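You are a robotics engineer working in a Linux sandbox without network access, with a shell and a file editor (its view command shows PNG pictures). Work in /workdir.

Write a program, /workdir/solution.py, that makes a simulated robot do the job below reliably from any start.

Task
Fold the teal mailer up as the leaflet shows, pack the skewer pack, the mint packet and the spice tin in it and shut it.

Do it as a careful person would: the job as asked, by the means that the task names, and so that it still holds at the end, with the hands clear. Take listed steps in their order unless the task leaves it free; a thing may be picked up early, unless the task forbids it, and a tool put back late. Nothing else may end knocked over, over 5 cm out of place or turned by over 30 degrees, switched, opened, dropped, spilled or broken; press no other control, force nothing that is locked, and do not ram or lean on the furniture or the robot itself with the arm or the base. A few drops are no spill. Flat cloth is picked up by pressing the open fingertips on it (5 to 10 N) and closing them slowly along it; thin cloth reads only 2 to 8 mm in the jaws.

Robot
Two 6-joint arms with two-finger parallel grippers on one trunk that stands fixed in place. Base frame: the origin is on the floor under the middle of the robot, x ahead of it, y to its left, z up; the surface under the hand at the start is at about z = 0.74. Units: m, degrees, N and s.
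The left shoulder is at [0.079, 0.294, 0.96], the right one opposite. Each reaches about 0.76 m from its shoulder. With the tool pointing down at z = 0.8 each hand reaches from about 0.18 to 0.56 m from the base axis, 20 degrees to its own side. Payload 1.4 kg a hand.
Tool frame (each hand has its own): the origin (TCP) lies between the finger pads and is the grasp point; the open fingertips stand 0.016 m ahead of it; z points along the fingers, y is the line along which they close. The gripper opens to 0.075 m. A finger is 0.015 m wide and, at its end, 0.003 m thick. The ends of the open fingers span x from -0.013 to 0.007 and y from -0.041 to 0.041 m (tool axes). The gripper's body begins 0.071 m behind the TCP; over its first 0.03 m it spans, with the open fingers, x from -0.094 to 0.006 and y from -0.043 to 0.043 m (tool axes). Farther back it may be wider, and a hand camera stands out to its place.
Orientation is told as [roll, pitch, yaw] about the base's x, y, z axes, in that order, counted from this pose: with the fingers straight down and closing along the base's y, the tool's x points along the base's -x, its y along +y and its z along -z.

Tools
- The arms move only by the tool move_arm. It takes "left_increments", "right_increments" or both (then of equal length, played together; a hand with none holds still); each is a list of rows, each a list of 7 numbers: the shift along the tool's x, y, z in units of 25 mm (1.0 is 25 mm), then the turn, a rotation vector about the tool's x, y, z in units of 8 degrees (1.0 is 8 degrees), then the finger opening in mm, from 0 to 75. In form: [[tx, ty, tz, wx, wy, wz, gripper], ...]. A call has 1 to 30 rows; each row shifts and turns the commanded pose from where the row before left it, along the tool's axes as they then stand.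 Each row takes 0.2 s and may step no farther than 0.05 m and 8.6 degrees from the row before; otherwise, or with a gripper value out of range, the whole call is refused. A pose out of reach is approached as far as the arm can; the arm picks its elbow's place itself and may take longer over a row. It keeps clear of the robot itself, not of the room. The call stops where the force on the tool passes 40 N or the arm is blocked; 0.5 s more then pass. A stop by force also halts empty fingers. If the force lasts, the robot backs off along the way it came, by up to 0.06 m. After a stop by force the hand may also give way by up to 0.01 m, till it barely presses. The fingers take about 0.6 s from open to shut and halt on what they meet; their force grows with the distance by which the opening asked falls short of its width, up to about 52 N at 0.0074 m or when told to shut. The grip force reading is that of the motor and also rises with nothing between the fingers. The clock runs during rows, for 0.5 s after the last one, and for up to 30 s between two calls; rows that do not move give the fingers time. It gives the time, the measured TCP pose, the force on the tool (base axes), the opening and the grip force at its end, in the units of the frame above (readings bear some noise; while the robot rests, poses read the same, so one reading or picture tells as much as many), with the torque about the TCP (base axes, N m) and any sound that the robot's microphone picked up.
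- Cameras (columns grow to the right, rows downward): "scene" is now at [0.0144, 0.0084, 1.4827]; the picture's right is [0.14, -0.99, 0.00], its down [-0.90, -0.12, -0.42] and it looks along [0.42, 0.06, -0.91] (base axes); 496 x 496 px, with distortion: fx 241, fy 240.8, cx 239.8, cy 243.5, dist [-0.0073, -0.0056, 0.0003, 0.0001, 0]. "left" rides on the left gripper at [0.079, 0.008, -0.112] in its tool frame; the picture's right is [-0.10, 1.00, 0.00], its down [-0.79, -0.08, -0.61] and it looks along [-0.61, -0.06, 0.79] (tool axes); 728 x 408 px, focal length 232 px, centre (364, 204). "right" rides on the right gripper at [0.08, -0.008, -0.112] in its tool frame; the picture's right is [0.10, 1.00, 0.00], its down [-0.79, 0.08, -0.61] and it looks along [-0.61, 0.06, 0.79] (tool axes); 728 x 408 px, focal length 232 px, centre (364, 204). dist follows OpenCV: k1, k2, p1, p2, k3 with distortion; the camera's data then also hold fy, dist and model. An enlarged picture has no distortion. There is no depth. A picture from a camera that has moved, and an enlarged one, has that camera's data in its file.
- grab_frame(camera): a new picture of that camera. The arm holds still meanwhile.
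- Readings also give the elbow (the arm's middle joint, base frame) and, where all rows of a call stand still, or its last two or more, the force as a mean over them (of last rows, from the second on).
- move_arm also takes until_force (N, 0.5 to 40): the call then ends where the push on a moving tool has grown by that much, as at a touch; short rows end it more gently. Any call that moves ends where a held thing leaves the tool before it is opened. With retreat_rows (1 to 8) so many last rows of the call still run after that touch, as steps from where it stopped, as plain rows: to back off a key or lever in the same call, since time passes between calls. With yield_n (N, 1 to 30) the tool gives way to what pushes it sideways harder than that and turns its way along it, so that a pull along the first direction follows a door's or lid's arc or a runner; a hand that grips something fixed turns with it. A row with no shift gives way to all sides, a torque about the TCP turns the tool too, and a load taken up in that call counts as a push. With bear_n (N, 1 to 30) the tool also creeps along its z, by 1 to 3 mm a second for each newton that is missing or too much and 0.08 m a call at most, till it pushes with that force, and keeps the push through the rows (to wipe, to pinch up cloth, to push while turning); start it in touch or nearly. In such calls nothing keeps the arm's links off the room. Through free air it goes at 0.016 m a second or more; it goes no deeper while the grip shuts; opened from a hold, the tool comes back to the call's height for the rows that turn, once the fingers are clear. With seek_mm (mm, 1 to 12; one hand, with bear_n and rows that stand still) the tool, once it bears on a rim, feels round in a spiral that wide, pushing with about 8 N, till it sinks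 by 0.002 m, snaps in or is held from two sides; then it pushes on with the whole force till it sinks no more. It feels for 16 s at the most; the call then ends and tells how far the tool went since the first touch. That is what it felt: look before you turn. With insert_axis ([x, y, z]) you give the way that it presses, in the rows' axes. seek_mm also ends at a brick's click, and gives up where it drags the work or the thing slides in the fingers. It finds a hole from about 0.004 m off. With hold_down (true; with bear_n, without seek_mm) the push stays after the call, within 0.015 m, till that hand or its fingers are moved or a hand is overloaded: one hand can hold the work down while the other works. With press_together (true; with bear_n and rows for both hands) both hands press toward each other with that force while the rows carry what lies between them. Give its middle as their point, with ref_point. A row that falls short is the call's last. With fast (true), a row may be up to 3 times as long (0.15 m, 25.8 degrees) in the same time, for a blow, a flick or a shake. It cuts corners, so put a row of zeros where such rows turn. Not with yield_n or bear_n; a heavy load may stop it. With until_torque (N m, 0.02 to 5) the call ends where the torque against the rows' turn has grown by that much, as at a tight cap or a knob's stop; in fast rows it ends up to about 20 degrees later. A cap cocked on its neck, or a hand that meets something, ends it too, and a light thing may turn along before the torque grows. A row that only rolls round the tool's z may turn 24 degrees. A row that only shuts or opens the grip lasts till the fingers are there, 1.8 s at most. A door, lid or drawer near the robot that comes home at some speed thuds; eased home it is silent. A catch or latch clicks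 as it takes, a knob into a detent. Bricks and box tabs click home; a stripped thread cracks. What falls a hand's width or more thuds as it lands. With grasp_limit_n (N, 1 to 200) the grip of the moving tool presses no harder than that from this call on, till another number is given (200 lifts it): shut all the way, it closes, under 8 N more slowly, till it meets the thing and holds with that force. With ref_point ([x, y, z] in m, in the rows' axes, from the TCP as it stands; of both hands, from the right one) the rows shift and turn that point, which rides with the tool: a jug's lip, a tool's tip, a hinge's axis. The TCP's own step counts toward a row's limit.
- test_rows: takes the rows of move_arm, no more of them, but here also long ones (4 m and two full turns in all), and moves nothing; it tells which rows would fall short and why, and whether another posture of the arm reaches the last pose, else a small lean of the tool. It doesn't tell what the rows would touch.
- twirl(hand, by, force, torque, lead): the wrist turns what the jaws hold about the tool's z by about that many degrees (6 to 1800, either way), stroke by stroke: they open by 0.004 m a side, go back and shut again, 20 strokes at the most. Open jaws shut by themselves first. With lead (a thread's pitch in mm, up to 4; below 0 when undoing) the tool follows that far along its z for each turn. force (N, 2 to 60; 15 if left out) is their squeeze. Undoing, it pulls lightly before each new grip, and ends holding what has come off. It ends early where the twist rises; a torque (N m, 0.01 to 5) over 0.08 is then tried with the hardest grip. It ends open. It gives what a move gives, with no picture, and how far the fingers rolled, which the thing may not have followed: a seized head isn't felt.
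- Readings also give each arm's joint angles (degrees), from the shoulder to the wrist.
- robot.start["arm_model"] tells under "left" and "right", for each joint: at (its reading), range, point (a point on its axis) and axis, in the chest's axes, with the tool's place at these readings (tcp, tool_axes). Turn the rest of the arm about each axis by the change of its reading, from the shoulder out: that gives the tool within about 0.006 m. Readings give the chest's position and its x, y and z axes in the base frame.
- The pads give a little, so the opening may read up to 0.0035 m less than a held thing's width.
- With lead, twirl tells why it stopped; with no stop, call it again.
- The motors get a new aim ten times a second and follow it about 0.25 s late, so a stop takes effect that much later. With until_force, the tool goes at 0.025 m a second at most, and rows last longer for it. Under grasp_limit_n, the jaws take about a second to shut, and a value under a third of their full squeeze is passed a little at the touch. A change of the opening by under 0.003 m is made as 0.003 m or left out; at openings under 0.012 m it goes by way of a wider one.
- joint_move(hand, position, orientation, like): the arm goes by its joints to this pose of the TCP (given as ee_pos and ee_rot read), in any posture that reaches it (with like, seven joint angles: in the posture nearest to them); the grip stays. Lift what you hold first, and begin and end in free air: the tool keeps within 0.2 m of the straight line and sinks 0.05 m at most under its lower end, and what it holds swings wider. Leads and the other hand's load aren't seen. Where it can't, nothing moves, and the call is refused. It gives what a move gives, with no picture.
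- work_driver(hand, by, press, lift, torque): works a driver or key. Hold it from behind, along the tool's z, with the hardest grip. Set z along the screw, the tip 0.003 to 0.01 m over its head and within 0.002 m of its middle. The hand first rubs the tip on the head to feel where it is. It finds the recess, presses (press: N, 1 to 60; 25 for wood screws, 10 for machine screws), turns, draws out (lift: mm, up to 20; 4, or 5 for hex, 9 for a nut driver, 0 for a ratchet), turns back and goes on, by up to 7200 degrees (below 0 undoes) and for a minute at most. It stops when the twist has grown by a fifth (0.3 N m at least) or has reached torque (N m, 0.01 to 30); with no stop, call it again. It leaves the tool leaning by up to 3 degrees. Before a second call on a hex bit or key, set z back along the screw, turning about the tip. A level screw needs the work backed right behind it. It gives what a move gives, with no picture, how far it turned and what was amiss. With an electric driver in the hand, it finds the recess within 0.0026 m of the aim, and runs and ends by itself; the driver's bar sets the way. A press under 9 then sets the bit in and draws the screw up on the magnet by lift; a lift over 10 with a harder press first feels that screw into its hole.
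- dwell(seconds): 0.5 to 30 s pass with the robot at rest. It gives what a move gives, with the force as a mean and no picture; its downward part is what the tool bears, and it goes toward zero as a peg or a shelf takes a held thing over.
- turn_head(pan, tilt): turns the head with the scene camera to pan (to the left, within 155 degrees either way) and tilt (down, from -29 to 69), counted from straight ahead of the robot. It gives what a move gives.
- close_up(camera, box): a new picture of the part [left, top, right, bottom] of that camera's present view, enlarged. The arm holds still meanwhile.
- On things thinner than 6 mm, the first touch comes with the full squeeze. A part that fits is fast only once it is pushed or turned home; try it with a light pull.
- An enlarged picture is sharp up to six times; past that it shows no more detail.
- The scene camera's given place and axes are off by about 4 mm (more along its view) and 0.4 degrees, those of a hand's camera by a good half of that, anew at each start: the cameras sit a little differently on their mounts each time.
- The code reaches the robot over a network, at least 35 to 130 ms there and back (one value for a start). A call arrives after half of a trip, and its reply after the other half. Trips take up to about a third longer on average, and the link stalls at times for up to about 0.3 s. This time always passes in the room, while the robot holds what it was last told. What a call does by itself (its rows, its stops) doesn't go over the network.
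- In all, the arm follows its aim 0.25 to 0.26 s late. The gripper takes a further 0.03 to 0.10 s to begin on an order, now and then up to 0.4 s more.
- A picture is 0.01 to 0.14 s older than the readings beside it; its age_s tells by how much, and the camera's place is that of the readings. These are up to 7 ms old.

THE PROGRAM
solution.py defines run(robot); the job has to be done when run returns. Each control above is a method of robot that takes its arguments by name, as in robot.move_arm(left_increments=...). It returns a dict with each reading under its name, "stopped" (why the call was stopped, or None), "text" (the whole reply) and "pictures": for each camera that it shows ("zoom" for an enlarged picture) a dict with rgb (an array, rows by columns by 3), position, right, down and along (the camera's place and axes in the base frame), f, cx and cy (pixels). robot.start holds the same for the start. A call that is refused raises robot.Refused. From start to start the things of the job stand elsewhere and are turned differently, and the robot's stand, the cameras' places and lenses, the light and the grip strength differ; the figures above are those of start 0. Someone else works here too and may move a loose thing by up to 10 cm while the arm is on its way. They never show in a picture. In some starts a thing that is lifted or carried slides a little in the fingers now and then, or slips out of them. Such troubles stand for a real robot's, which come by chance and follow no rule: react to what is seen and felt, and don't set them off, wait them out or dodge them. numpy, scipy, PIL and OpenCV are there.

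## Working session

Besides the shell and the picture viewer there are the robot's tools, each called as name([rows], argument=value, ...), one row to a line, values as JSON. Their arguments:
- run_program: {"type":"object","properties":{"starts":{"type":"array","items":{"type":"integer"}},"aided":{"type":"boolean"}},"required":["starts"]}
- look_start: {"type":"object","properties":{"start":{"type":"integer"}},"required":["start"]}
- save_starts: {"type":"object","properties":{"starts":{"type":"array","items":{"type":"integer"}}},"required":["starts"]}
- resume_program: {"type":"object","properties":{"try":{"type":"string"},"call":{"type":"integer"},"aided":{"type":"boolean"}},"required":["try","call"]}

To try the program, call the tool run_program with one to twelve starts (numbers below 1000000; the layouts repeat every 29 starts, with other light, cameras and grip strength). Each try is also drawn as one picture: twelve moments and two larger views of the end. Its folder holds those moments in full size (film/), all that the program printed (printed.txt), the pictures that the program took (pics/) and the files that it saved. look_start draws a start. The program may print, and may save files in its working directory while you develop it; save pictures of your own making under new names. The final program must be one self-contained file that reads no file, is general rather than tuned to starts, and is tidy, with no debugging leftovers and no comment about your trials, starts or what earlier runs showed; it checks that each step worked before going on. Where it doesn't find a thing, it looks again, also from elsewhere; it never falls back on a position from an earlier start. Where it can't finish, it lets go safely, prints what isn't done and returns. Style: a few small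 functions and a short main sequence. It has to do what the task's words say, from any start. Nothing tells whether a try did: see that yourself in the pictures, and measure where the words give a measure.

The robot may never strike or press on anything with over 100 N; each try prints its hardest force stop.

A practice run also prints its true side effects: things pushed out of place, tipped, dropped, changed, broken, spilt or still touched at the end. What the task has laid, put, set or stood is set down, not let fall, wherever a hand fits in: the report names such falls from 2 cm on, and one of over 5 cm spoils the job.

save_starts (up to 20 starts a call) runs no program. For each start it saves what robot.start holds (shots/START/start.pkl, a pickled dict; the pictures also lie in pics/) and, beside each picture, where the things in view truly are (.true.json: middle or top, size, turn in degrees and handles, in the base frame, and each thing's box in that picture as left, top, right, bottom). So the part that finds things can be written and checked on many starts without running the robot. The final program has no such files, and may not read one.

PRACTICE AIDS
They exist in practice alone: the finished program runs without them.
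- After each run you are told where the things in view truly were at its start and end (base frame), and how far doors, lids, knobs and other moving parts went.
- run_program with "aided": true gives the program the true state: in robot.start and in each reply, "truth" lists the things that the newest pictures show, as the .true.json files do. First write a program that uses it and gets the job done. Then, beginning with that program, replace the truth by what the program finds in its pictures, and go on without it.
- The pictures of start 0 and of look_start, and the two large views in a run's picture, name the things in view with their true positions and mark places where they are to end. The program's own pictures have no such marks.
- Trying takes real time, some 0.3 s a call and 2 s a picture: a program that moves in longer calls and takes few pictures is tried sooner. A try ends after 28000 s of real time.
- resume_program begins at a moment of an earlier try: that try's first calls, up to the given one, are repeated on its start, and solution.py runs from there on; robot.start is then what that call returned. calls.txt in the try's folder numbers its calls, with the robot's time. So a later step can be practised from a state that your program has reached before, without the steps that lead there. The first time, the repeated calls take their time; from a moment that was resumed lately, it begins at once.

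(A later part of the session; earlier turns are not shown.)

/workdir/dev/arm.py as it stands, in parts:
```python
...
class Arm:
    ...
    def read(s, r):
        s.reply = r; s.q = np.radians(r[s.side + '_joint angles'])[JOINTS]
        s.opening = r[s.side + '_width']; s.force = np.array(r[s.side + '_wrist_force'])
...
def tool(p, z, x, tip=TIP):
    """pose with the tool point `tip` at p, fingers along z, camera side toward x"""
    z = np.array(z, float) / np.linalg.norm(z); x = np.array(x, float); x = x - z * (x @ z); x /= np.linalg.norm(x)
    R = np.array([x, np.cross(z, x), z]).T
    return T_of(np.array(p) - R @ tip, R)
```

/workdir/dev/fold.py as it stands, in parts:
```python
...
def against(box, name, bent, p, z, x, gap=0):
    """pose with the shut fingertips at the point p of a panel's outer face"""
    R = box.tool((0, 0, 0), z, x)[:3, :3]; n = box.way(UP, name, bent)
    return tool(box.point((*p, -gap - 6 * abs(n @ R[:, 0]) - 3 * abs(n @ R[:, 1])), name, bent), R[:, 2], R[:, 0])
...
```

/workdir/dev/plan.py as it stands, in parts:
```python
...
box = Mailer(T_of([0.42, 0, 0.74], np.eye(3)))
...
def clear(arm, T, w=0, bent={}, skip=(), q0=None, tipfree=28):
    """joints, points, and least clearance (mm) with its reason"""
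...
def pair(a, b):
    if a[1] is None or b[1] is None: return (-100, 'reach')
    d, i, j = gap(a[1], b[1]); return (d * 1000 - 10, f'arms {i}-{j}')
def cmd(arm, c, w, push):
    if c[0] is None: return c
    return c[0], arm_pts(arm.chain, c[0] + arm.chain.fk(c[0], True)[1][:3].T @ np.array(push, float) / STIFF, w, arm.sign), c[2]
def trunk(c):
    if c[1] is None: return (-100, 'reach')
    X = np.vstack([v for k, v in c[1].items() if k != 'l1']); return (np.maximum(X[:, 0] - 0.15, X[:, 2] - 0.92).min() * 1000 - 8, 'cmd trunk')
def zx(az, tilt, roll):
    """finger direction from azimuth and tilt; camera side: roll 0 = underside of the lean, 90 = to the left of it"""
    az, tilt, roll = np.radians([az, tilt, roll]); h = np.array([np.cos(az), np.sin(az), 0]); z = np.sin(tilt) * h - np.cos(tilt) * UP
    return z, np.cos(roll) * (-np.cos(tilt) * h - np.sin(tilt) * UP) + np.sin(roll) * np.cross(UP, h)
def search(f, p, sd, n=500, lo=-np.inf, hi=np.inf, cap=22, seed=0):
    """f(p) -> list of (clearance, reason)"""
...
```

```bash
cd /workdir; cat dev/box.py dev/lab.py dev/fold.py dev/m1.py
```

```text
def mirrored(half): return half + [(u, -v) for u, v in half[::-1]]
# name: parent, hinge point, direction from the hinge to the free end, outline (mm, flat blank)
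PANELS = {
    'base': (None, None, None, mirrored([(-61.5, 103), (61.5, 103)])),
    'front': ('base', (-61.5, 0), (-1, 0), mirrored([(-120.5, 0.1), (-123.7, 7.8), (-131.5, 11), (-131.5, 100), (-61.5, 100)])),
    'back': ('base', (61.5, 0), (1, 0), mirrored([(61.5, 100), (131.5, 100)])),
    'lid': ('back', (131.5, 0), (1, 0), mirrored([(131.5, 91.5), (252, 91.5)])),
    'tuck': ('lid', (252, 0), (1, 0), mirrored([(252, 87.5), (300, 87.5), (310, 83), (316, 76), (318, 67)]))}
for _s in (1, -1):
    for _name, _parent, _v, _shape in (
            ('front ear', 'front', 100, [(-64, 100), (-129.5, 100), (-128, 132), (-113, 157), (-64, 157)]),
            ('back ear', 'back', 100, [(64, 100), (129.5, 100), (128, 132), (113, 157), (64, 157)]),
            ('wing', 'lid', 91.5, [(135, 91.5), (138, 103), (142, 112), (149, 122), (160, 135), (175, 146.5), (187, 153.5), (224, 153.5), (247, 91.5)]),
            ('outer', 'base', 103, [(-63, 103), (-63, 174), (63, 174), (63, 103)]),
            ('top', ('outer', _s), 174, [(-59, 174), (-59, 181), (59, 181), (59, 174)]),
            ('inner', ('top', _s), 181, [(-58.5, 181), (-56, 249), (56, 249), (58.5, 181)])):
        PANELS[_name, _s] = (_parent, (0, _s * _v), (0, _s), [(u, _s * v) for u, v in _shape])
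class Mailer:
    def __init__(s, place):
        s.place = place; s.angle = {n: 0.0 for n in PANELS}
    def frame(s, name, bent={}):
        parent, hinge, out, _ = PANELS[name]
        if parent is None: return s.place
        R = rv(np.radians(bent.get(name, s.angle[name])) * np.array([out[1], -out[0], 0])); h = np.array([*hinge, 1.5]) / 1000
        return s.frame(parent, bent) @ T_of(h - R @ h, R)
    def point(s, p, name='base', bent={}):
        F = s.frame(name, bent); return F[:3, :3] @ np.array(p) / 1000 + F[:3, 3]
    def way(s, d, name='base', bent={}): return s.frame(name, bent)[:3, :3] @ np.array(d, float)
    def local(s, X): return (np.asarray(X) - s.place[:3, 3]) @ s.place[:3, :3] * 1000
    def tool(s, p, z, x, tip=TIP, name='base', bent={}): return tool(s.point(p, name, bent), s.way(z, name, bent), s.way(x, name, bent), tip)
np.set_printoptions(precision=1, suppress=True, linewidth=200)
OFF0 = {'left': [0.82, -3.55, 5.26, -5.98, 0.34, -0.52], 'right': [0.6, -1.65, 2.81, -2.22, 1.68, 2.3]}
NAMES = {'front wall': 'front', 'back wall': 'back', 'lid': 'lid', 'tuck flap': 'tuck'}
for _w, _s in (('left', 1), ('right', -1)):
    for _a, _b in (('front ear',) * 2, ('back ear',) * 2, ('outer wall', 'outer'), ('wall top', 'top'), ('inner wall', 'inner'), ('lid wing', 'wing')): NAMES[f'{_w} {_a}'] = (_b, _s)
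def short(n): return n if isinstance(n, str) else 'rl'[n[1] > 0] + ''.join(w[0] for w in n[0].split()).upper()
def truth(r): return {t['name'].replace('teal mailer ', ''): t for t in r.get('truth', [])}
def true_box(g, box=None):
    T = truth(g.last); box = box or Mailer(np.eye(4))
    if 'teal mailer' in T:
        t = T['teal mailer']; box.place = T_of([*t['centre'][:2], 0.74], rv([0, 0, np.radians(t['yaw'] + 90)]))
    for k, n in NAMES.items():
        if k in T: box.angle[n] = T[k]['now']
    return box
def say(g, tag, arm=None, box=None, tip=TIP):
    T = truth(g.last); m = T.get('teal mailer', {})
    s = ' '.join(f"{short(n)}={T[k]['now']:.0f}" for k, n in NAMES.items() if k in T and abs(T[k]['now']) > 0.6)
    x = ''
    if arm is not None:
        at = lambda P: box.local(P[:3, 3] + P[:3, :3] @ tip)
        x = f"tip {at(arm.pose())} err {at(arm.pose()) - at(arm.goal())} F {arm.force} w {arm.opening*1000:.1f}"
    snd = [(k, v) for k, v in g.last.items() if 'sound' in k or 'heard' in k]
    log(f"[{g.last.get('time_s'):.0f}] {tag}: {m.get('centre')} {m.get('yaw')} t{m.get('tilt')} {s} | {x} {snd or ''}")
def zoom(g, X=(0.44, 0.01, 0.78), half=75):
    u, v = project(g.robot.start['pictures']['scene'] if 'scene' in g.robot.start.get('pictures', {}) else SCENE0, X)
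    return g.robot.close_up(camera='scene', box=[int(u-half), int(v-half), int(u+half), int(v+half)])
SCENE0 = dict(position=[0.0144, 0.0084, 1.4827], right=[0.14, -0.99, 0.0], down=[-0.9, -0.12, -0.42], along=[0.42, 0.06, -0.91], f=241, cx=240, cy=243)
def log(*a):
    with open('log.txt', 'a') as f: print(*a, file=f)
def lab(robot):
    if 'arm_model' not in robot.start: log('no model', list(robot.start))
    g = Rig(robot)
    for a in g.arms: a.off = np.radians(OFF0[a.side])
    g.box = true_box(g)
    return g, g.left, g.right, g.box
MOUNT = {h: T_of([x, y, -0.112], Rot.from_matrix(np.array([[-0.1 * s, 1, 0], [-0.79, -0.08 * s, -0.61], [-0.61, -0.06 * s, 0.79]]).T).as_matrix()) for h, x, y, s in (('left', .079, .008, 1), ('right', .08, -.008, -1))}
def peek(g, arm, X, half=34):
    u, v = project(dict(f=232, cx=364, cy=204), X, arm.pose() @ MOUNT[arm.side])
    u = np.clip(u, half, 728 - half); v = np.clip(v, half, 408 - half)
    return g.robot.close_up(camera=arm.side, box=[int(u-half), int(v-half), int(u+half), int(v+half)])
def at(arm, tip=TIP): return arm.pose()[:3, 3] + arm.pose()[:3, :3] @ tip
TRACE = {}
def trace(q, bent): TRACE[q.tobytes()] = bent
UP = np.array([0, 0, 1.0])
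CREASE = 1.1
def rest(angle): return max(0, 0.63 * (angle - 12))
def hold(g, arm, box, p, z, x, force=16):
    """press the blank to the table at p with the shut fingertips"""
    g.go(arm, box.tool((*p, 100), z, x), width=0, step=0.04, turn=8)
    g.reach(arm, box.tool((*p, 16), z, x), step=0.02)
    g.touch(arm)
    g.go(arm, arm.goal(), push=-force * UP); say(g, 'hold', arm, box)
def brace(arm, push): return [(arm.aim, arm.width, np.array(push, float))]
def lift_off(g, arm, by=0.1):
    g.play({arm: brace(arm, [0, 0, 0])}); g.go(arm, shifted(arm.goal(), by * UP), step=0.04)
def pry(g, arm, holder, box, edge, inward, arm_mm, x, force, lift, top, name=None, width=40):
    """raise a flat panel by its edge, with the friction of one finger pad"""
    inward = np.array([*inward, 0.])
    z = 0.12 * inward - UP; R = box.tool((0, 0, 0), z, x)[:3, :3]; way = box.way(inward)
    pad = np.array([0, -np.sign(R[:, 1] @ way) * width / 2000, TIP[2]])
    pose = lambda s, h: box.tool(np.array([*edge, h]) + s * inward, z, x, pad)
    g.go(arm, pose(-12, 100), pose(-12, 25), width=width, step=0.04, turn=8)
    g.reach(arm, pose(-7, 10)); g.touch(arm, pad)
    h = box.local(at(arm, pad))[2]; down = holder.push
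    g.go(arm, pose(0, h), push=2 * way - 2 * UP, step=0.003)
    g.play({arm: brace(arm, force * way - 2 * UP), holder: brace(holder, down - 0.4 * force * way)})
    track = []; q = arm.aim; a = 0
    while a < top:
        a += np.degrees(min(2.5 + a / 5, 7) / arm_mm); r = np.radians(a); k = np.radians(max(0, a - 20))
        q = arm.joints(pose(arm_mm * (1 - np.cos(r)), h + arm_mm * np.sin(r)), q); trace(q, {name: a} if name else {})
        track.append((q, width, force * min(1, 1.3 - a / 100) * (np.cos(k) * way - np.sin(k) * UP) + UP * min(a / 2, lift)))
    g.play({arm: track}); say(g, f'pry {h:.1f}', arm, box, pad)
    g.play({arm: brace(arm, [0, 0, 0]), holder: brace(holder, down)})
    g.go(arm, shifted(arm.goal(), 0.012 * (UP - way)), pose(-15, arm_mm * np.sin(r) + 15), step=0.03)
def against(box, name, bent, p, z, x, gap=0):
    """pose with the shut fingertips at the point p of a panel's outer face"""
    R = box.tool((0, 0, 0), z, x)[:3, :3]; n = box.way(UP, name, bent)
    return tool(box.point((*p, -gap - 6 * abs(n @ R[:, 0]) - 3 * abs(n @ R[:, 1])), name, bent), R[:, 2], R[:, 0])
def sweep(g, arm, box, name, keys, force, step, on=None):
    """fold the panel through keys: (angle, point on the panel, finger direction, camera side)"""
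    angles = [k[0] for k in keys]; track = []; q = arm.aim
    for a in np.linspace(angles[0], angles[-1], int((angles[-1] - angles[0]) / step) + 2):
        p, z, x = ([np.interp(a, angles, c) for c in np.array([k[i] for k in keys]).T] for i in (1, 2, 3))
        q = arm.joints(against(box, on or name, {name: a}, p, z, x), q); trace(q, {name: a})
        track.append((q, 0, force * box.way(UP, on or name, {name: a})))
    g.play({arm: track}); box.angle[name] = angles[-1]; say(g, 'swept', arm, box); g.settle(arm); say(g, 'settled', arm, box)
    g.take(g.robot.dwell(seconds=9)); say(g, 'held', arm, box)
    return track
def back_out(g, arm, box, name, track):
    """let the panel spring back on the fingertips"""
    angle = box.angle[name]; k = int(len(track) * 0.55)
    g.play({arm: [(q, 0, np.zeros(3)) for q, _, _ in track[:-k:-2]]}); box.angle[name] = rest(angle)
def back_wall(g, box):
    L, R = g.left, g.right
    g.go(R, box.tool((-140, -100, 120), [0, .1, -1], [0, -1, 0]), step=0.04, turn=8)
    hold(g, L, box, (112, 20), [0.25, -0.55, -0.8], [-0.4, 1, 0]); true_box(g, box)
    pry(g, R, L, box, (-131.5, -40), (1, 0), 193, [0, -1, 0], 5, 1.5, 44); say(g, 'off')
    g.go(R, shifted(R.goal(), [0, -0.08, 0]), step=0.04)
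    lift_off(g, L); box.angle['back'] = 18; true_box(g, box); say(g, 'V')
    z, x = [0.3, -0.87, -0.4], [-1, 0, 0]
    g.go(L, box.tool((190, 190, 130), z, x), step=0.04, turn=8)
    hold(g, R, box, (-40, -10), [0.7, 0.3, -0.65], [0, -1, 0]); true_box(g, box)
    g.reach(L, box.tool((200, 175, 40), z, x), box.tool((200, 165, 16), z, x), box.tool((198, 125, 14), z, x), step=0.015); say(g, 'under', L, box); peek(g, L, at(L), 150)
    keys = [(8, (200, 122), z, x), (25, (200, 105), z, x), (45, (200, 85), [0.15, -1, -0.25], x), (70, (200, 75), [0.05, -1, -0.3], x), (100, (200, 70), [0.1, -1, -0.45], x), (142, (200, 65), [0.1, -1, -0.7], x)]
    track = sweep(g, L, box, 'back', keys, 1.6, 4, 'lid'); zoom(g)
    back_out(g, L, box, 'back', track)
    g.go(L, shifted(L.goal(), [0.01, 0.11, 0.03]), step=0.03); say(g, 'free'); zoom(g)
    lift_off(g, R, 0.05); true_box(g, box)
def front_wall(g, box):
    L, R = g.left, g.right
    g.go(R, box.tool((-140, -100, 120), [0, .1, -1], [0, -1, 0]), step=0.04, turn=8)
    g.go(L, box.tool((-30, 190, 160), [0.1, -0.66, -0.75], [-0.4, 1, 0]), step=0.04, turn=8)
    hold(g, L, box, (15, 15), [0.1, -0.7, -0.7], [-0.1, 1, 0]); true_box(g, box)
    pry(g, R, L, box, (-131.5, -70), (1, 0), 70, [0, -1, 0], 7.5, 2.5, 66, 'front'); say(g, 'off'); box.angle['front'] = 30; true_box(g, box)
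    z, x = [0.45, 0.2, -0.87], [0, -1, 0]
    g.go(R, box.tool((-145, -60, 50), z, x), width=0)
    g.reach(R, box.tool((-135, -60, 14), z, x), step=0.015); say(g, 'under', R, box)
    keys = [(20, (-120, -60), z, x), (60, (-116, -60), z, x), (100, (-116, -60), z, x), (147, (-116, -60), [0.1, 0.3, -0.9], x)]
    track = sweep(g, R, box, 'front', keys, 4, 5); zoom(g)
    back_out(g, R, box, 'front', track)
    g.go(R, shifted(R.goal(), [-0.01, 0, 0.08]), step=0.03); say(g, 'free'); zoom(g)
def run(robot):
    g, L, R, box = lab(robot)
    back_wall(g, box); front_wall(g, box)
```

```bash
cd /workdir; cat dev/mock.py dev/plan.py dev/vis.py dev/an4.py dev/an5.py; cat dev/e12.py dev/e10.py
```

```text
"""dry run of solution.py on an ideal robot: python3 dev/mock.py [start]"""
import sys, json, pickle, runpy, numpy as np, os
os.chdir('/tmp')
ns = runpy.run_path('/workdir/solution.py'); globals().update({k: v for k, v in ns.items() if not k.startswith('__')})
n = int(sys.argv[1]) if len(sys.argv) > 1 else 0
exec(open('/workdir/dev/geo.py').read())
_play = Rig.play; worst = {}
def _check(g, state, bent={}):
    P = {a: arm_pts(a.chain, q + a.off, w, a.sign) for a, (q, w, f) in state.items()}
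    C = {a: arm_pts(a.chain, q + a.chain.fk(q, True)[1][:3].T @ f / STIFF, w, a.sign) for a, (q, w, f) in state.items()}
    f = sys._getframe(2)
    while f.f_code.co_name in ('go', 'reach', 'play', 'both', '<listcomp>', '<lambda>', 'settle', 'follow'): f = f.f_back
    key = f'{f.f_code.co_name}:{f.f_lineno}<{f.f_back.f_code.co_name}:{f.f_back.f_lineno}'
    def note(kind, d, lim, what):
        if d < lim and d < worst.get((key, kind), (9,))[0]: worst[key, kind] = (d, what + ' ' + str([round(v) for v in bent.values()] or ''))
    d, a, b = gap(*P.values()); note('arms', d, 0.02, f'{a}-{b}')
    d, a, b = gap(*C.values()); note('ARMS CMD', d, 0.025, f'{a}-{b}')
    for a, parts in C.items():
        X = np.vstack([v for k, v in parts.items() if k != 'l1']); note('TRUNK CMD', np.maximum(X[:, 0] - 0.15, X[:, 2] - 0.92).min(), 0.015, a.side)
    for a, parts in P.items():
        for k, X in parts.items():
            if k == 'finger': X = X.reshape(2, len(FINGER), 3)[:, FINGER[:, 2] < -25].reshape(-1, 3)
            if k != 'l1': note('table', X[:, 2].min() - 0.74, 0.008, a.side + ' ' + k)
            box = getattr(g, 'box', None)
            if box is not None and k in ('body', 'cam', 'l3', 'l2', 'finger'):
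                for nme, (_, _, _, poly) in PANELS.items():
                    F = box.frame(nme, bent); Y = (X - F[:3, 3]) @ F[:3, :3] * 1000; Y = Y[abs(Y[:, 2] - 1.5) < 7]
                    for y in Y:
                        if cv2.pointPolygonTest(np.array(poly, 'f4'), (float(y[0]), float(y[1])), False) > 0: note('hit ' + short(nme), abs(y[2] - 1.5) / 1000, 0.005, a.side + ' ' + k)
def play(g, tracks, **kw):
    n = max(map(len, tracks.values()))
    for i in sorted({*range(0, n, 2), n - 1}):
        st = {a: tracks[a][min(i, len(tracks[a]) - 1)] if a in tracks else (a.aim, a.width, a.push) for a in g.arms}
        bent = {}
        for q, _, _ in st.values(): bent.update(TRACE.get(q.tobytes(), {}))
        _check(g, st, bent)
    return _play(g, tracks, **kw)
Rig.play = play
_joints = Arm.joints
def joints(a, T, q=None):
    q = _joints(a, T, q); f = sys._getframe(1)
    while f.f_code.co_name in ('go', 'reach', 'track', 'both', '<listcomp>', '<lambda>'): f = f.f_back
    key = (f'{f.f_code.co_name}:{f.f_lineno}<{f.f_back.f_code.co_name}:{f.f_back.f_lineno}', 'leaned')
    if a.turned > 3 and a.turned / 1000 > worst.get(key, (0,))[0]: worst[key] = (a.turned / 1000, a.side + str(np.degrees(q).round()))
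    return q
Arm.joints = joints
Rig.touch = lambda g, arm, tip=TIP, **k: g.go(arm, shifted(arm.goal(), [0, 0, 0.742 - (arm.goal()[:3, :3] @ tip + arm.goal()[:3, 3])[2]]))
class Robot:
    Refused = RuntimeError
    def __init__(s):
        s.start = pickle.load(open(f'/workdir/shots/{n}/start.pkl', 'rb')); T = {}
        for c in ('scene', 'left', 'right'):
            for t in json.load(open(f'/workdir/shots/{n}/pics/000_{c}.true.json'))['things']: T[t['name']] = t
        s.start['truth'] = [t for t in T.values() if 'mailer ' not in t['name']]; s.r = dict(s.start); s.t = 0
        s.ch = {h: Chain(s.start, h) for h in ('left', 'right')}
        s.q = {h: np.radians(s.start[h + '_joint angles'])[JOINTS] for h in s.ch}
        s.cmd = {h: read_pose(s.start, h) for h in s.ch}; s.qc = dict(s.q)
    def move_arm(s, **kw):
        for h in s.ch:
            for r in kw.get(h + '_increments', []):
                assert np.linalg.norm(r[:3]) <= 2 and np.linalg.norm(r[3:6]) <= 8.6 / 8 and 0 <= r[6] <= 75
                s.cmd[h] = s.cmd[h] @ T_of(np.array(r[:3]) * .025, rv(np.radians(np.array(r[3:6]) * 8)))
                s.qc[h], e, _ = s.ch[h].ik(s.cmd[h], s.qc[h])
                if e > 2e-3: print('MOCK short', h, s.cmd[h][:3, 3], e)
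                s.q[h] = np.clip(s.q[h], s.qc[h] - BAND[0], s.qc[h] - BAND[1]); s.r[h + '_width'] = r[6] / 1000
            F = s.ch[h].fk(s.q[h]); s.r[h + '_ee_pos'] = list(F[:3, 3]); s.r[h + '_ee_rot'] = list(to_rpy(F[:3, :3]))
            s.r[h + '_joint angles'] = list(np.insert(np.degrees(s.q[h]), 2, 0))
        s.t += 0.6 + 0.2 * max(len(kw.get(h + '_increments', [])) for h in s.ch); s.r['time_s'] = round(s.t, 1)
        return dict(s.r)
    def joint_move(s, hand, position, orientation, like):
        s.cmd[hand] = T_of(position, rpy(orientation)); s.qc[hand], e, _ = s.ch[hand].ik(s.cmd[hand], np.radians(like)[JOINTS]); assert e < 1e-3
        return s.move_arm(**{hand + '_increments': [[0] * 6 + [s.r[hand + '_width'] * 1000]]})
    def dwell(s, seconds): s.t += seconds; return dict(s.r)
    def test_rows(s, **kw): return {}
    def turn_head(s, **kw): return dict(s.r)
    def grab_frame(s, camera): return {'pictures': {camera: s.start['pictures'][camera]}}
    def close_up(s, camera, box): return {'pictures': {'zoom': s.start['pictures'][camera]}}
if os.path.exists('log.txt'): os.remove('log.txt')
r = Robot()
try: run(r)
finally:
    for (k, kind), (d, what) in worst.items(): print(k, kind, round(d * 1000), what)
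print('mock ok', round(r.t), 's')
"""offline pose design: exec after solution.py"""
import sys, pickle, runpy, os, numpy as np
os.chdir('/tmp')
globals().update({k: v for k, v in runpy.run_path('/workdir/solution.py').items() if not k.startswith('__')})
exec(open('/workdir/dev/geo.py').read())
START = pickle.load(open('/workdir/shots/0/start.pkl', 'rb'))
L, R = Arm(START, 'left'), Arm(START, 'right')
for a in (L, R): a.off = np.radians([0, -2.5, 4, -4, 0, 0])
box = Mailer(T_of([0.42, 0, 0.74], np.eye(3)))
HULL = {}
for n, (_, _, _, poly) in PANELS.items():
    P = cv2.convexHull(np.array(poly, 'f4'))[:, 0].astype(float); E = np.roll(P, -1, 0) - P; N = np.c_[E[:, 1], -E[:, 0]] / np.linalg.norm(E, axis=1)[:, None]
    if ((P.mean(0) - P[0]) @ N[0]) > 0: N = -N
    HULL[n] = (N, (N * P).sum(1))
def clear(arm, T, w=0, bent={}, skip=(), q0=None, tipfree=28):
    """joints, points, and least clearance (mm) with its reason"""
    try: q = arm.joints(T, q0)
    except Unreachable: return None, None, (-100, 'reach')
    P = arm_pts(arm.chain, q + arm.off, w, arm.sign); out = [(30 - 4 * arm.turned, 'leaned')]
    parts = dict(P); parts['finger'] = P['finger'].reshape(2, len(FINGER), 3)[:, FINGER[:, 2] < 16 - tipfree].reshape(-1, 3); parts.pop('l1')
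    X = np.vstack(list(parts.values())); K = np.concatenate([[k] * len(v) for k, v in parts.items()]); bonus = np.where(K == 'finger', 8, 0)
    d = (X[:, 2] - 0.743) * 1000 + bonus; out.append((d.min(), 'table ' + K[d.argmin()]))
    d = np.maximum(X[:, 0] - 0.15, X[:, 2] - 0.92) * 1000; out.append((d.min(), 'trunk ' + K[d.argmin()]))
    for n, (N, c) in HULL.items():
        if n in skip: continue
        F = box.frame(n, bent)
        if F[2, 2] > 0.9999 and F[2, 3] < 0.7405: continue
        Y = (X - F[:3, 3]) @ F[:3, :3] * 1000
        d = np.hypot(np.maximum((Y[:, :2] @ N.T - c).max(1), 0), Y[:, 2] - 1.5) - 5 + bonus; out.append((d.min(), short(n) + ' ' + K[d.argmin()]))
    return q, P, min(out)
def pair(a, b):
    if a[1] is None or b[1] is None: return (-100, 'reach')
    d, i, j = gap(a[1], b[1]); return (d * 1000 - 10, f'arms {i}-{j}')
def cmd(arm, c, w, push):
    if c[0] is None: return c
    return c[0], arm_pts(arm.chain, c[0] + arm.chain.fk(c[0], True)[1][:3].T @ np.array(push, float) / STIFF, w, arm.sign), c[2]
def trunk(c):
    if c[1] is None: return (-100, 'reach')
    X = np.vstack([v for k, v in c[1].items() if k != 'l1']); return (np.maximum(X[:, 0] - 0.15, X[:, 2] - 0.92).min() * 1000 - 8, 'cmd trunk')
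def zx(az, tilt, roll):
    """finger direction from azimuth and tilt; camera side: roll 0 = underside of the lean, 90 = to the left of it"""
    az, tilt, roll = np.radians([az, tilt, roll]); h = np.array([np.cos(az), np.sin(az), 0]); z = np.sin(tilt) * h - np.cos(tilt) * UP
    return z, np.cos(roll) * (-np.cos(tilt) * h - np.sin(tilt) * UP) + np.sin(roll) * np.cross(UP, h)
def search(f, p, sd, n=500, lo=-np.inf, hi=np.inf, cap=22, seed=0):
    """f(p) -> list of (clearance, reason)"""
    rng = np.random.default_rng(seed); p0 = np.array(p, float); sd = np.array(sd, float)
    def score(p):
        o = f(p); v = np.minimum([x[0] for x in o], cap); return v.min() + 0.2 * v.mean() - 0.15 * (((p - p0) / np.maximum(sd, 1e-9)) ** 2).sum(), o
    best = p0; sb, ob = score(best)
    for i in range(n):
        c = np.clip(best + sd * rng.normal(size=len(sd)) * (rng.random(len(sd)) < 0.5) * rng.choice([1, .4, .15]), lo, hi); s, o = score(c)
        if s > sb: best, sb, ob = c, s, o
    print(np.round(best).tolist(), [(round(a), b) for a, b in sorted(ob)[:5]])
    return best
def draw(states, bent={}, out='/tmp/m.png'):
    img = np.full((500, 1500, 3), 255, 'u1')
    views = [lambda X: np.c_[250 - X[:, 1] * 650, 540 - X[:, 0] * 650], lambda X: np.c_[480 + X[:, 0] * 650, 480 - (X[:, 2] - .74) * 650], lambda X: np.c_[1250 - X[:, 1] * 650, 480 - (X[:, 2] - .74) * 650]]
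    for v in views:
        for s, col in zip(states, ((200, 0, 0), (0, 0, 200))):
            for x, y in v(np.vstack(list(s[1].values()))).astype(int): cv2.circle(img, (x, y), 1, col)
        for n, (_, _, _, poly) in PANELS.items(): cv2.polylines(img, [v(np.array([box.point((*p, 1.5), n, bent) for p in poly])).astype('i4')], True, (0, 140, 0), 2)
    cv2.imwrite(out, img)
import cv2
def half_outline():
    arc = [(-131.5 + 11*np.cos(a), 11*np.sin(a)) for a in np.linspace(0, np.pi/2, 5)]
    return arc + [(-131.5,100),(-129.5,101),(-128,132),(-113,157),(-64,157),(-63,174),(-59,174.5),(-58.5,181),(-56,249),
      (56,249),(58.5,181),(59,174.5),(63,174),(64,157),(113,157),(128,132),(130,100),(135,93),(138,103),(142,112),(149,122),(160,135),(175,146.5),(187,153.5),(224,153.5),(247,93),(252,92),(253,87.5),(300,87.5),(310,83),(316,76),(318,67),(318,0)]
def outline(step=4.0):
    h = half_outline(); P = np.array(h + [(u,-v) for u,v in h[-2:0:-1]])
    pts=[]; nrm=[]
    for a,b in zip(P, np.roll(P,-1,0)):
        L=np.linalg.norm(b-a); n=int(L/step)
        for i in range(n):
            pts.append(a+(b-a)*(i+.5)/n); nrm.append([-(b-a)[1]/L,(b-a)[0]/L])
    return P/1000, np.array(pts)/1000, np.array(nrm)
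def cam_T(p): return T_of(p['position'], Rot.from_matrix(np.array([p['right'],p['down'],p['along']]).T).as_matrix())
def project(p, X, T=None):
    T = cam_T(p) if T is None else T
    d = (np.asarray(X) - T[:3,3]) @ T[:3,:3]
    z = np.maximum(d[...,2], 1e-3); x = d[...,0]/z; y = d[...,1]/z
    if 'dist' in p:
        k1,k2,p1,p2,k3 = p['dist']; r2 = np.minimum(x*x+y*y,3); k = 1+k1*r2+k2*r2**2+k3*r2**3
        x, y = x*k+2*p1*x*y+p2*(r2+2*x*x), y*k+p1*(r2+2*y*y)+2*p2*x*y
    return np.stack([p['cx']+p['f']*x, p['cy']+p.get('fy',p['f'])*y], -1)
def tealness(rgb):
    c = cv2.GaussianBlur(rgb.astype('f4'),(0,0),0.7)
    return (c[...,1]+c[...,2]-2*c[...,0])/(c.sum(-1)+30)
import sys; sys.path.insert(0,'dev')
from kin import *
exec(open('dev/vis.py').read())
from scipy.optimize import least_squares
from scipy.ndimage import map_coordinates, distance_transform_edt as edt
np.set_printoptions(precision=1,suppress=True,linewidth=200)
P,pts,nrm=outline()
res=[]
for run in ['005_start0','005_start5']:
    log=pickle.load(open(f'runs/{run}/log.pkl','rb')); st=log[0][1]
    tr={t['name']:t for t in st['truth']}; c=tr['teal mailer']['centre']; ax=tr['teal mailer left outer wall']['pivot']; bx=tr['teal mailer right outer wall']['pivot']
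    d=np.subtract(tr['teal mailer left inner wall']['handles'][0],tr['teal mailer right inner wall']['handles'][0]); yaw=np.arctan2(d[1],d[0])-np.pi/2
    B=T_of([c[0],c[1],0.7425],rv([0,0,yaw]))
    X=np.c_[pts,0*pts[:,0]]@B[:3,:3].T+B[:3,3]
    ims=[]
    for i,e in enumerate(log):
        if e[0]!='pic': continue
        h=e[1]; p=e[2]['pictures'][h]; r=log[i-1][2]; E=read_pose(r,h)
        t=tealness(p['rgb']); rgb=p['rgb'].astype(int)
        teal=t>0.15; wood=(t<-0.12)
        sd=cv2.GaussianBlur((edt(~teal)-edt(teal)).astype('f4'),(0,0),0.8)
        known=cv2.dilate((~teal&~wood).astype('u1'),np.ones((1,1)))
        gray=cv2.dilate(cv2.morphologyEx(known,cv2.MORPH_OPEN,np.ones((7,7))),np.ones((9,9)))
        C0=cam_T(p)
        def pose(x): 
            D=T_of(E[:3,3]+x[:3],rv(x[3:]))@T_of(-E[:3,3],np.eye(3)); return D@C0
        x=np.zeros(6)
        for sc in (15,6,2,1):
            uv=project(p,X,pose(x)); ok=(uv[:,0]>3)&(uv[:,0]<724)&(uv[:,1]>3)&(uv[:,1]<404)
            ok[ok]&=gray[uv[ok,1].astype(int),uv[ok,0].astype(int)]==0
            def f(x):
                uv=project(p,X[ok],pose(x))-0.5; return np.r_[map_coordinates(sd,uv.T[::-1],order=1,mode='nearest'),x[:3]*100,x[3:]*10]
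            s=least_squares(f,x,loss='cauchy',f_scale=sc,x_scale=[.001]*3+[.005]*3); x=s.x
        q=np.array(r[h+'_joint angles'])[JOINTS]
        print(run,h,q,'dp',x[:3]*1000,'dr',np.degrees(x[3:]),'tool',np.degrees(E[:3,:3].T@x[3:]),ok.sum(),np.median(np.abs(s.fun)).round(2))
        res.append((run,h,r,x))
        im=p['rgb'][...,::-1].copy()
        for u,v in project(p,X,pose(x))[ok]: cv2.circle(im,(int(u),int(v)),1,(0,0,255),-1)
        ims.append(im)
    cv2.imwrite('/tmp/m.png',np.vstack([np.hstack(ims[k:k+2]) for k in (0,4,14)]))
pickle.dump(res,open('/tmp/res.pkl','wb'))
import sys; sys.path.insert(0,'dev')
from kin import *
np.set_printoptions(precision=2,suppress=True,linewidth=200)
res=pickle.load(open('/tmp/res.pkl','rb'))
def grav(ch,q):
    T,P=ch.fk(q,pts=True); _,J=ch.fk(q,True); A=J[3:].T
    coms=[(1,(P[1]+P[2])/2,1.2),(2,(P[2]+P[3])/2,1.0),(3,P[4],0.45),(4,P[5],0.4),(5,(P[5]*.6+T[:3,3]*.4),0.6)]
    return np.array([sum(np.cross(c-P[j],[0,0,-9.81*m])@A[j] for k,c,m in coms if k>=j) for j in range(6)])
for run in ['005_start0','005_start5']:
    st=pickle.load(open(f'runs/{run}/log.pkl','rb'))[0][1]
    for h in ('left','right'):
        ch=Chain(st,h); R=[r for r in res if r[0]==run and r[1]==h]
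        W=np.array([1,1,1,.15,.15,.15])*1000
        for mode in (0,1,2):
            A=[];b=[]
            for _,_,r,x in R:
                q=np.radians(r[h+'_joint angles'])[JOINTS]; T,J=ch.fk(q,True); g=grav(ch,q)
                cols=[J]
                if mode>=1:
                    Rm=T[:3,:3]; cols.append(np.block([[Rm,0*Rm],[0*Rm,Rm]]))
                if mode>=2: cols.append((J*g)[:,1:5]*0.1)
                A.append(np.hstack(cols)*W[:,None]); b.append(x*W)
            A=np.vstack(A); b=np.concatenate(b)
            lam=np.r_[[20]*6,[500]*3,[250]*3,[30]*4][:A.shape[1]]
            s=np.linalg.lstsq(np.vstack([A,np.diag(lam)]),np.r_[b,0*lam],rcond=None)[0]
            e=(b-A@s).reshape(-1,6)/W
            print(run,h,mode,np.degrees(s[:6]),s[6:9]*1000,np.degrees(s[9:]),'rms mm',e[:,:3].std(0)*1000,'deg',np.degrees(e[:,3:].std(0)))
def run(robot):
    g, L, R, box = lab(robot); W = 40; V = -60
    g.go(R, box.tool((-140, -100, 120), [0, .1, -1], [0, -1, 0]), width=W)
    hold(g, L, box, 45, V + 60, [0.0, -0.66, -0.75], [-0.4, 1, 0], 16); true_box(g, box)
    for F, lean, side in ((8, 8, 0.0), (10, 8, 0.0), (6, 8, 0.0), (8, 8, 0.15), (8, 3, 0.0), (8, 14, 0.0), (6, 3, 0.15), (10, 8, 0.15), (8, 8, 0.3)):
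        Z = [np.tan(np.radians(lean)), side, -1]; X = [0, -1, 0]
        lo = np.array([0.006, W / 2000, 0.016]); lo[1] *= -np.sign(box.tool((0, 0, 0), Z, X)[0, 1])
        P = lambda s, h: box.tool((-131.5 + s, V, h), Z, X, lo)
        g.go(R, P(-12, 25)); g.reach(R, P(-7, 10)); g.touch(R, lo)
        h = box.local(at(R, lo))[2]
        g.go(R, P(0, h), push=box.way([2, 0, -2]), step=0.003)
        g.play({R: [(R.aim, W, box.way([F, 0, -2]))], L: [(L.aim, 0, box.way([-F * 0.4, 0, -16]))]})
        tr = []; q = R.aim
        for a in np.arange(2, 15, 2):
            r = np.radians(a); q = R.joints(P(70 - 70 * np.cos(r), h + 70 * np.sin(r)), q); tr.append((q, W, box.way([F, 0, min(a / 2, 2.5)])))
        g.play({R: tr}); say(g, f'{F} {lean} {side} h {h:.1f}', R, box, lo)
        g.play({R: [(R.aim, W, np.zeros(3))], L: [(L.aim, 0, box.way([0, 0, -16]))]})
        g.go(R, P(-20, h + 25)); true_box(g, box)
def pry(g, arm, other, box, name, p, d, side, F, top, W=45, lean=9, chord=None):
    """p: point on the edge (u, v); d: inward direction"""
    d = np.array([*d, 0.]); t = np.radians(lean); hinge = np.array(PANELS[name][1]); Lr = (hinge - p) @ d[:2]
    Z = np.sin(t) * d + [side, 0, -np.cos(t)]; X = [-1, 0, 0]
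    R0 = box.tool((0, 0, 0), Z, X)[:3, :3]
    lo = np.array([0.006 * (1 if R0[2, 0] < 0 else -1), -np.sign(R0[:, 1] @ box.way(d)) * W / 2000, 0.016])
    P = lambda s, h: box.tool(np.array([*p, h]) + s * d, Z, X, lo)
    g.go(arm, P(-12, 60), P(-12, 25), width=W)
    g.reach(arm, P(-7, 12))
    g.touch(arm, lo); say(g, 'down', arm, box, lo)
    h = box.local(at(arm, lo))[2]
    g.go(arm, P(0, h), push=box.way(2 * d + [0, 0, -2]), step=0.003)
    hp = other.push.copy()
    g.play({arm: [(arm.aim, W, box.way(F * d + [0, 0, -2]))], other: [(other.aim, other.width, hp - box.way(0.6 * F * d))]}); say(g, 'in', arm, box, lo)
    tr = []; q = arm.aim
    for a in np.arange(3, top + 1, 3):
        r = np.radians(a); k = np.radians(max(0, a - 20)); f = F * min(1, 1.3 - a / 100)
        q = arm.joints(P(Lr - Lr * np.cos(r), h + Lr * np.sin(r)), q); tr.append((q, W, box.way(f * np.cos(k) * d + [0, 0, 1 - f * np.sin(k)])))
    g.play({arm: tr}); say(g, f'up {a}', arm, box, lo)
    g.play({other: [(other.aim, other.width, hp)]})
    return P, lo, Lr, h
def run(robot):
    g, L, R, box = lab(robot)
    g.go(R, box.tool((-90, -200, 120), [0, .15, -1], [-1, 0, 0]))
    hold(g, L, box, -45, 60, [0.1, -0.55, -0.8], [-1, 0, 0], 14); true_box(g, box)
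    P, lo, Lr, h = pry(g, R, L, box, ('front ear', -1), np.array([-88, -157.]), (0, 1), 0.15, 5, 57)
    for a in (55, 75, 95, 115, 135, 135, 150):
        r = np.radians(a)
        if a > 55:
            up = 20 if a > 120 else 30
            g.go(R, P(-8, 10), P(20, 10), P(Lr - up / np.tan(min(r, 1.57)), up), P(Lr - up / np.tan(r) , up), step=0.008); say(g, f'push {a}', R, box, lo)
            if a > 110: peek(g, R, at(R, lo), 100)
            g.go(R, P(-8, 30), step=0.02)
        else: g.go(R, P(-8, 45), step=0.01)
        say(g, 'off')
        if a == 55: g.go(R, P(-8, 45), width=75); lo[1] *= 75 / 45
```

View /workdir/start0/pics/000_scene.png

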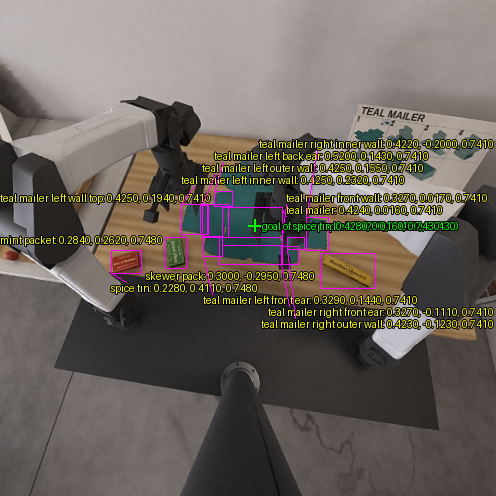

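```bash
cd /workdir; cat dev/geo.py; cat runs/030_start0/calls.txt | head -12 | cut -c1-200; ls runs/030_start0; python3 - <<'E'
import json
for t in json.load(open('/workdir/shots/0/pics/000_scene.true.json'))['things'][:6]: print(t)
E
```

```text
"""offline surface points of arm and hand"""
from scipy.spatial import cKDTree
def _boxpts(lo, hi, n=12):
    g = [np.linspace(a, b, max(2, int(abs(b - a) / n) + 2)) for a, b in zip(lo, hi)]
    P = np.stack(np.meshgrid(*g, indexing='ij'), -1).reshape(-1, 3)
    return P[((P == lo) | (P == hi)).any(1)]
def _cyl(a, b, r, n=12):
    a, b = np.array(a, float), np.array(b, float); d = (b - a) / np.linalg.norm(b - a); e = np.cross(d, [.3, .5, .8]); e /= np.linalg.norm(e); f = np.cross(d, e)
    t = np.linspace(0, 1, int(np.linalg.norm(b - a) / n) + 2); w = np.linspace(0, 2 * np.pi, max(5, int(6.3 * r / n)), endpoint=False)
    ring = np.outer(np.cos(w), e) + np.outer(np.sin(w), f)
    return np.vstack([a + (b - a) * k + r * ring for k in t] + [a + r / 2 * ring, b + r / 2 * ring])
_Z = np.arange(16, -56, -3.); _X = np.interp(-_Z, [-16, 0, 20, 32, 44], [-6, -22, -43, -58, -94]); _Y = np.interp(-_Z, [-16, 0, 20, 42, 55], [3, 7, 14, 25, 27])
FINGER = np.array([(x, y, z) for z, x0, y0 in zip(_Z, _X, _Y) for x in np.linspace(x0, 6, max(3, int((6 - x0) / 7))) for y in (0, y0)])
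BODY = np.vstack([_boxpts([-94, -45, -85], [6, 45, -56]), _cyl([-44, 0, -85], [-44, 0, -196], 29), _boxpts([-92, -15, -105], [-72, 15, -85])])
def hand_pts(w, sign=1):
    cam = np.vstack([_cyl([-15, 0, -125], [80, 8 * sign, -125], 6), _boxpts([78, 8 * sign - 13, -133], [104, 8 * sign + 13, -106])])
    return {'finger': np.vstack([FINGER + [0, w / 2, 0], FINGER * [1, -1, 1] - [0, w / 2, 0]]) / 1000, 'body': BODY / 1000, 'cam': cam / 1000}
LINKS = {1: _cyl([80, 0, 960], [80, 0, 1224], 42, 20), 2: np.vstack([_cyl([80, 0, 1224], [20, 0, 1280], 38, 20), _cyl([20, 0, 1280], [20, 0, 1469], 32, 15), _cyl([20, -35, 1469], [20, 35, 1469], 32)]),
         3: np.vstack([_cyl([20, 0, 1469], [-45, 0, 1500], 25), _cyl([-19, 0, 1543], [-80, 0, 1543], 30)])}
def arm_pts(ch, q, w, sign):
    out = {}; T = ch.fk(q)
    for k, P in hand_pts(w, sign).items(): out[k] = P @ T[:3, :3].T + T[:3, 3]
    for j, P in LINKS.items():
        D = ch.fk(np.r_[q[:j + 1], np.zeros(5 - j)]) @ np.linalg.inv(ch.fk(np.zeros(6)))
        out[f'l{j}'] = (P / 1000 + [0, 0.3 * sign, 0]) @ D[:3, :3].T + D[:3, 3]
    return out
def gap(A, B):
    ka = np.concatenate([[k] * len(v) for k, v in A.items()]); kb = np.concatenate([[k] * len(v) for k, v in B.items()])
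    d, i = cKDTree(np.vstack(list(A.values()))).query(np.vstack(list(B.values())), distance_upper_bound=0.15); j = d.argmin()
    return (d[j], ka[i[j]], kb[j]) if np.isfinite(d[j]) else (0.15, '', '')
1 3.2 s move_arm
2 6.6 s move_arm
3 8.2 s move_arm
4 9.0 s move_arm
5 9.8 s move_arm
6 10.5 s move_arm
7 11.6 s move_arm
8 12.8 s move_arm
9 13.8 s move_arm
10 14.7 s move_arm
11 16.5 s move_arm
12 17.3 s move_arm
calls.txt
film
film.png
log.txt
pics
printed.txt
solution.py
{'name': 'teal mailer', 'centre': [0.424, 0.016, 0.741], 'size': [0.206, 0.123, 0.003], 'yaw': -90.0, 'tilt': 0, 'foot_top_z': [0.74, 0.743], 'box': [222, 207, 282, 245]}
{'name': 'skewer pack', 'centre': [0.3, -0.295, 0.748], 'size': [0.158, 0.036, 0.016], 'yaw': -112.0, 'tilt': 0, 'foot_top_z': [0.74, 0.756], 'box': [321, 253, 374, 288]}
{'name': 'teal mailer inside', 'top': [0.428, 0.016, 0.743], 'size': [0.162, 0.096], 'yaw': -90.0}
{'name': 'mint packet', 'centre': [0.284, 0.262, 0.748], 'size': [0.095, 0.052, 0.016], 'yaw': -157.0, 'tilt': 0, 'foot_top_z': [0.74, 0.756], 'box': [165, 237, 186, 268]}
{'name': 'spice tin', 'centre': [0.228, 0.411, 0.748], 'size': [0.085, 0.055, 0.017], 'yaw': -64.0, 'tilt': 0, 'foot_top_z': [0.74, 0.757], 'box': [111, 250, 141, 273]}
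{'name': 'teal mailer left front ear', 'centre': [0.329, 0.144, 0.741], 'handles': [[0.333, 0.166, 0.741]], 'moves': 'turns', 'axis': [1.0, -0.01, 0.0], 'pivot': [0.327, 0.117, 0.741], 'now': -0.0, 'shut_open': [90.0, 0.0], 'box': [203, 236, 222, 256]}
```

```bash
cd /workdir; cat > /tmp/p1.py <<'E'
exec(open('/workdir/dev/plan.py').read())
box.place[0,3]=0.435
def H(p,a): return clear(R, box.tool((p[0],p[1],3), *zx(*p[2:])), 0, {'back':a})
h=H([-45,-80,57,47,-57],0); print(h[2], trunk(cmd(R,h,0,[0,0,-16])), [H([-45,-80,57,47,-57],a)[2] for a in (110,120,130,140)])
q=None
for a,p in ((18,[205,150,-80,58,-85]),(30,[205,130,-85,60,-85]),(50,[205,100,-90,65,-85]),(70,[200,70,-100,70,-80]),(90,[190,55,-105,65,-70]),(115,[180,50,-105,55,-50]),(143,[170,45,-100,45,-30])):
    def f(p):
        c=clear(L, against(box,'lid',{'back':a},p[:2],*zx(*p[2:])),0,{'back':a},q0=q)
        return [c[2],pair(c,h),pair(c,cmd(R,h,0,[0,0,-16]))]
    print(a,end=' '); p=search(f,p,[8,8,10,8,15],250,cap=15)
    q=clear(L, against(box,'lid',{'back':a},p[:2],*zx(*p[2:])),0,{'back':a},q0=q)[0]; print(np.degrees(q))
E
time python3 /tmp/p1.py
```

```text
(np.float64(18.783359349428977), 'table finger') (np.float64(50.292706992333855), 'cmd trunk') [(np.float64(18.783359349428977), 'table finger'), (np.float64(15.26382509827862), 'tuck l3'), (np.float64(9.73510129692181), 'tuck l3'), (np.float64(-4.931533306793213), 'rW body')]
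18 [205.0, 150.0, -72.0, 58.0, -85.0] [(26, 'lW finger'), (140, 'arms -'), (140, 'arms -')]
[-0.9 92.3 13.1 51.3 35.5 25.3]
30 [205.0, 137.0, -74.0, 61.0, -85.0] [(15, 'lW finger'), (140, 'arms -'), (140, 'arms -')]
[ 0.  82.9 27.9 45.4 32.8 24.9]
50 [207.0, 102.0, -81.0, 70.0, -73.0] [(4, 'lW finger'), (140, 'arms -'), (140, 'arms -')]
[ 2.8 74.7 39.6 40.1 22.9 13.4]
70 [219.0, 88.0, -87.0, 66.0, -71.0] [(5, 'lW finger'), (140, 'arms -'), (140, 'arms -')]
[ 5.3 68.  39.9 56.8 25.2  0.9]
90 [197.0, 43.0, -102.0, 70.0, -94.0] [(10, 'lW body'), (140, 'arms -'), (140, 'arms -')]
[10.6 83.6 16.2 85.  20.4  1.7]
115 [181.0, 50.0, -108.0, 55.0, -53.0] [(15, 'lid finger'), (127, 'arms finger-body'), (140, 'arms -')]
[ 16.   59.9  53.7  71.8  35.1 -40.6]
143 [170.0, 45.0, -100.0, 45.0, -30.0] [(21, 'lid finger'), (99, 'arms finger-body'), (140, 'arms -')]
[ 22.   42.2  89.3  39.3  46.2 -43.3]
real	0m14.423s
user	0m14.493s
sys	0m0.048s
```

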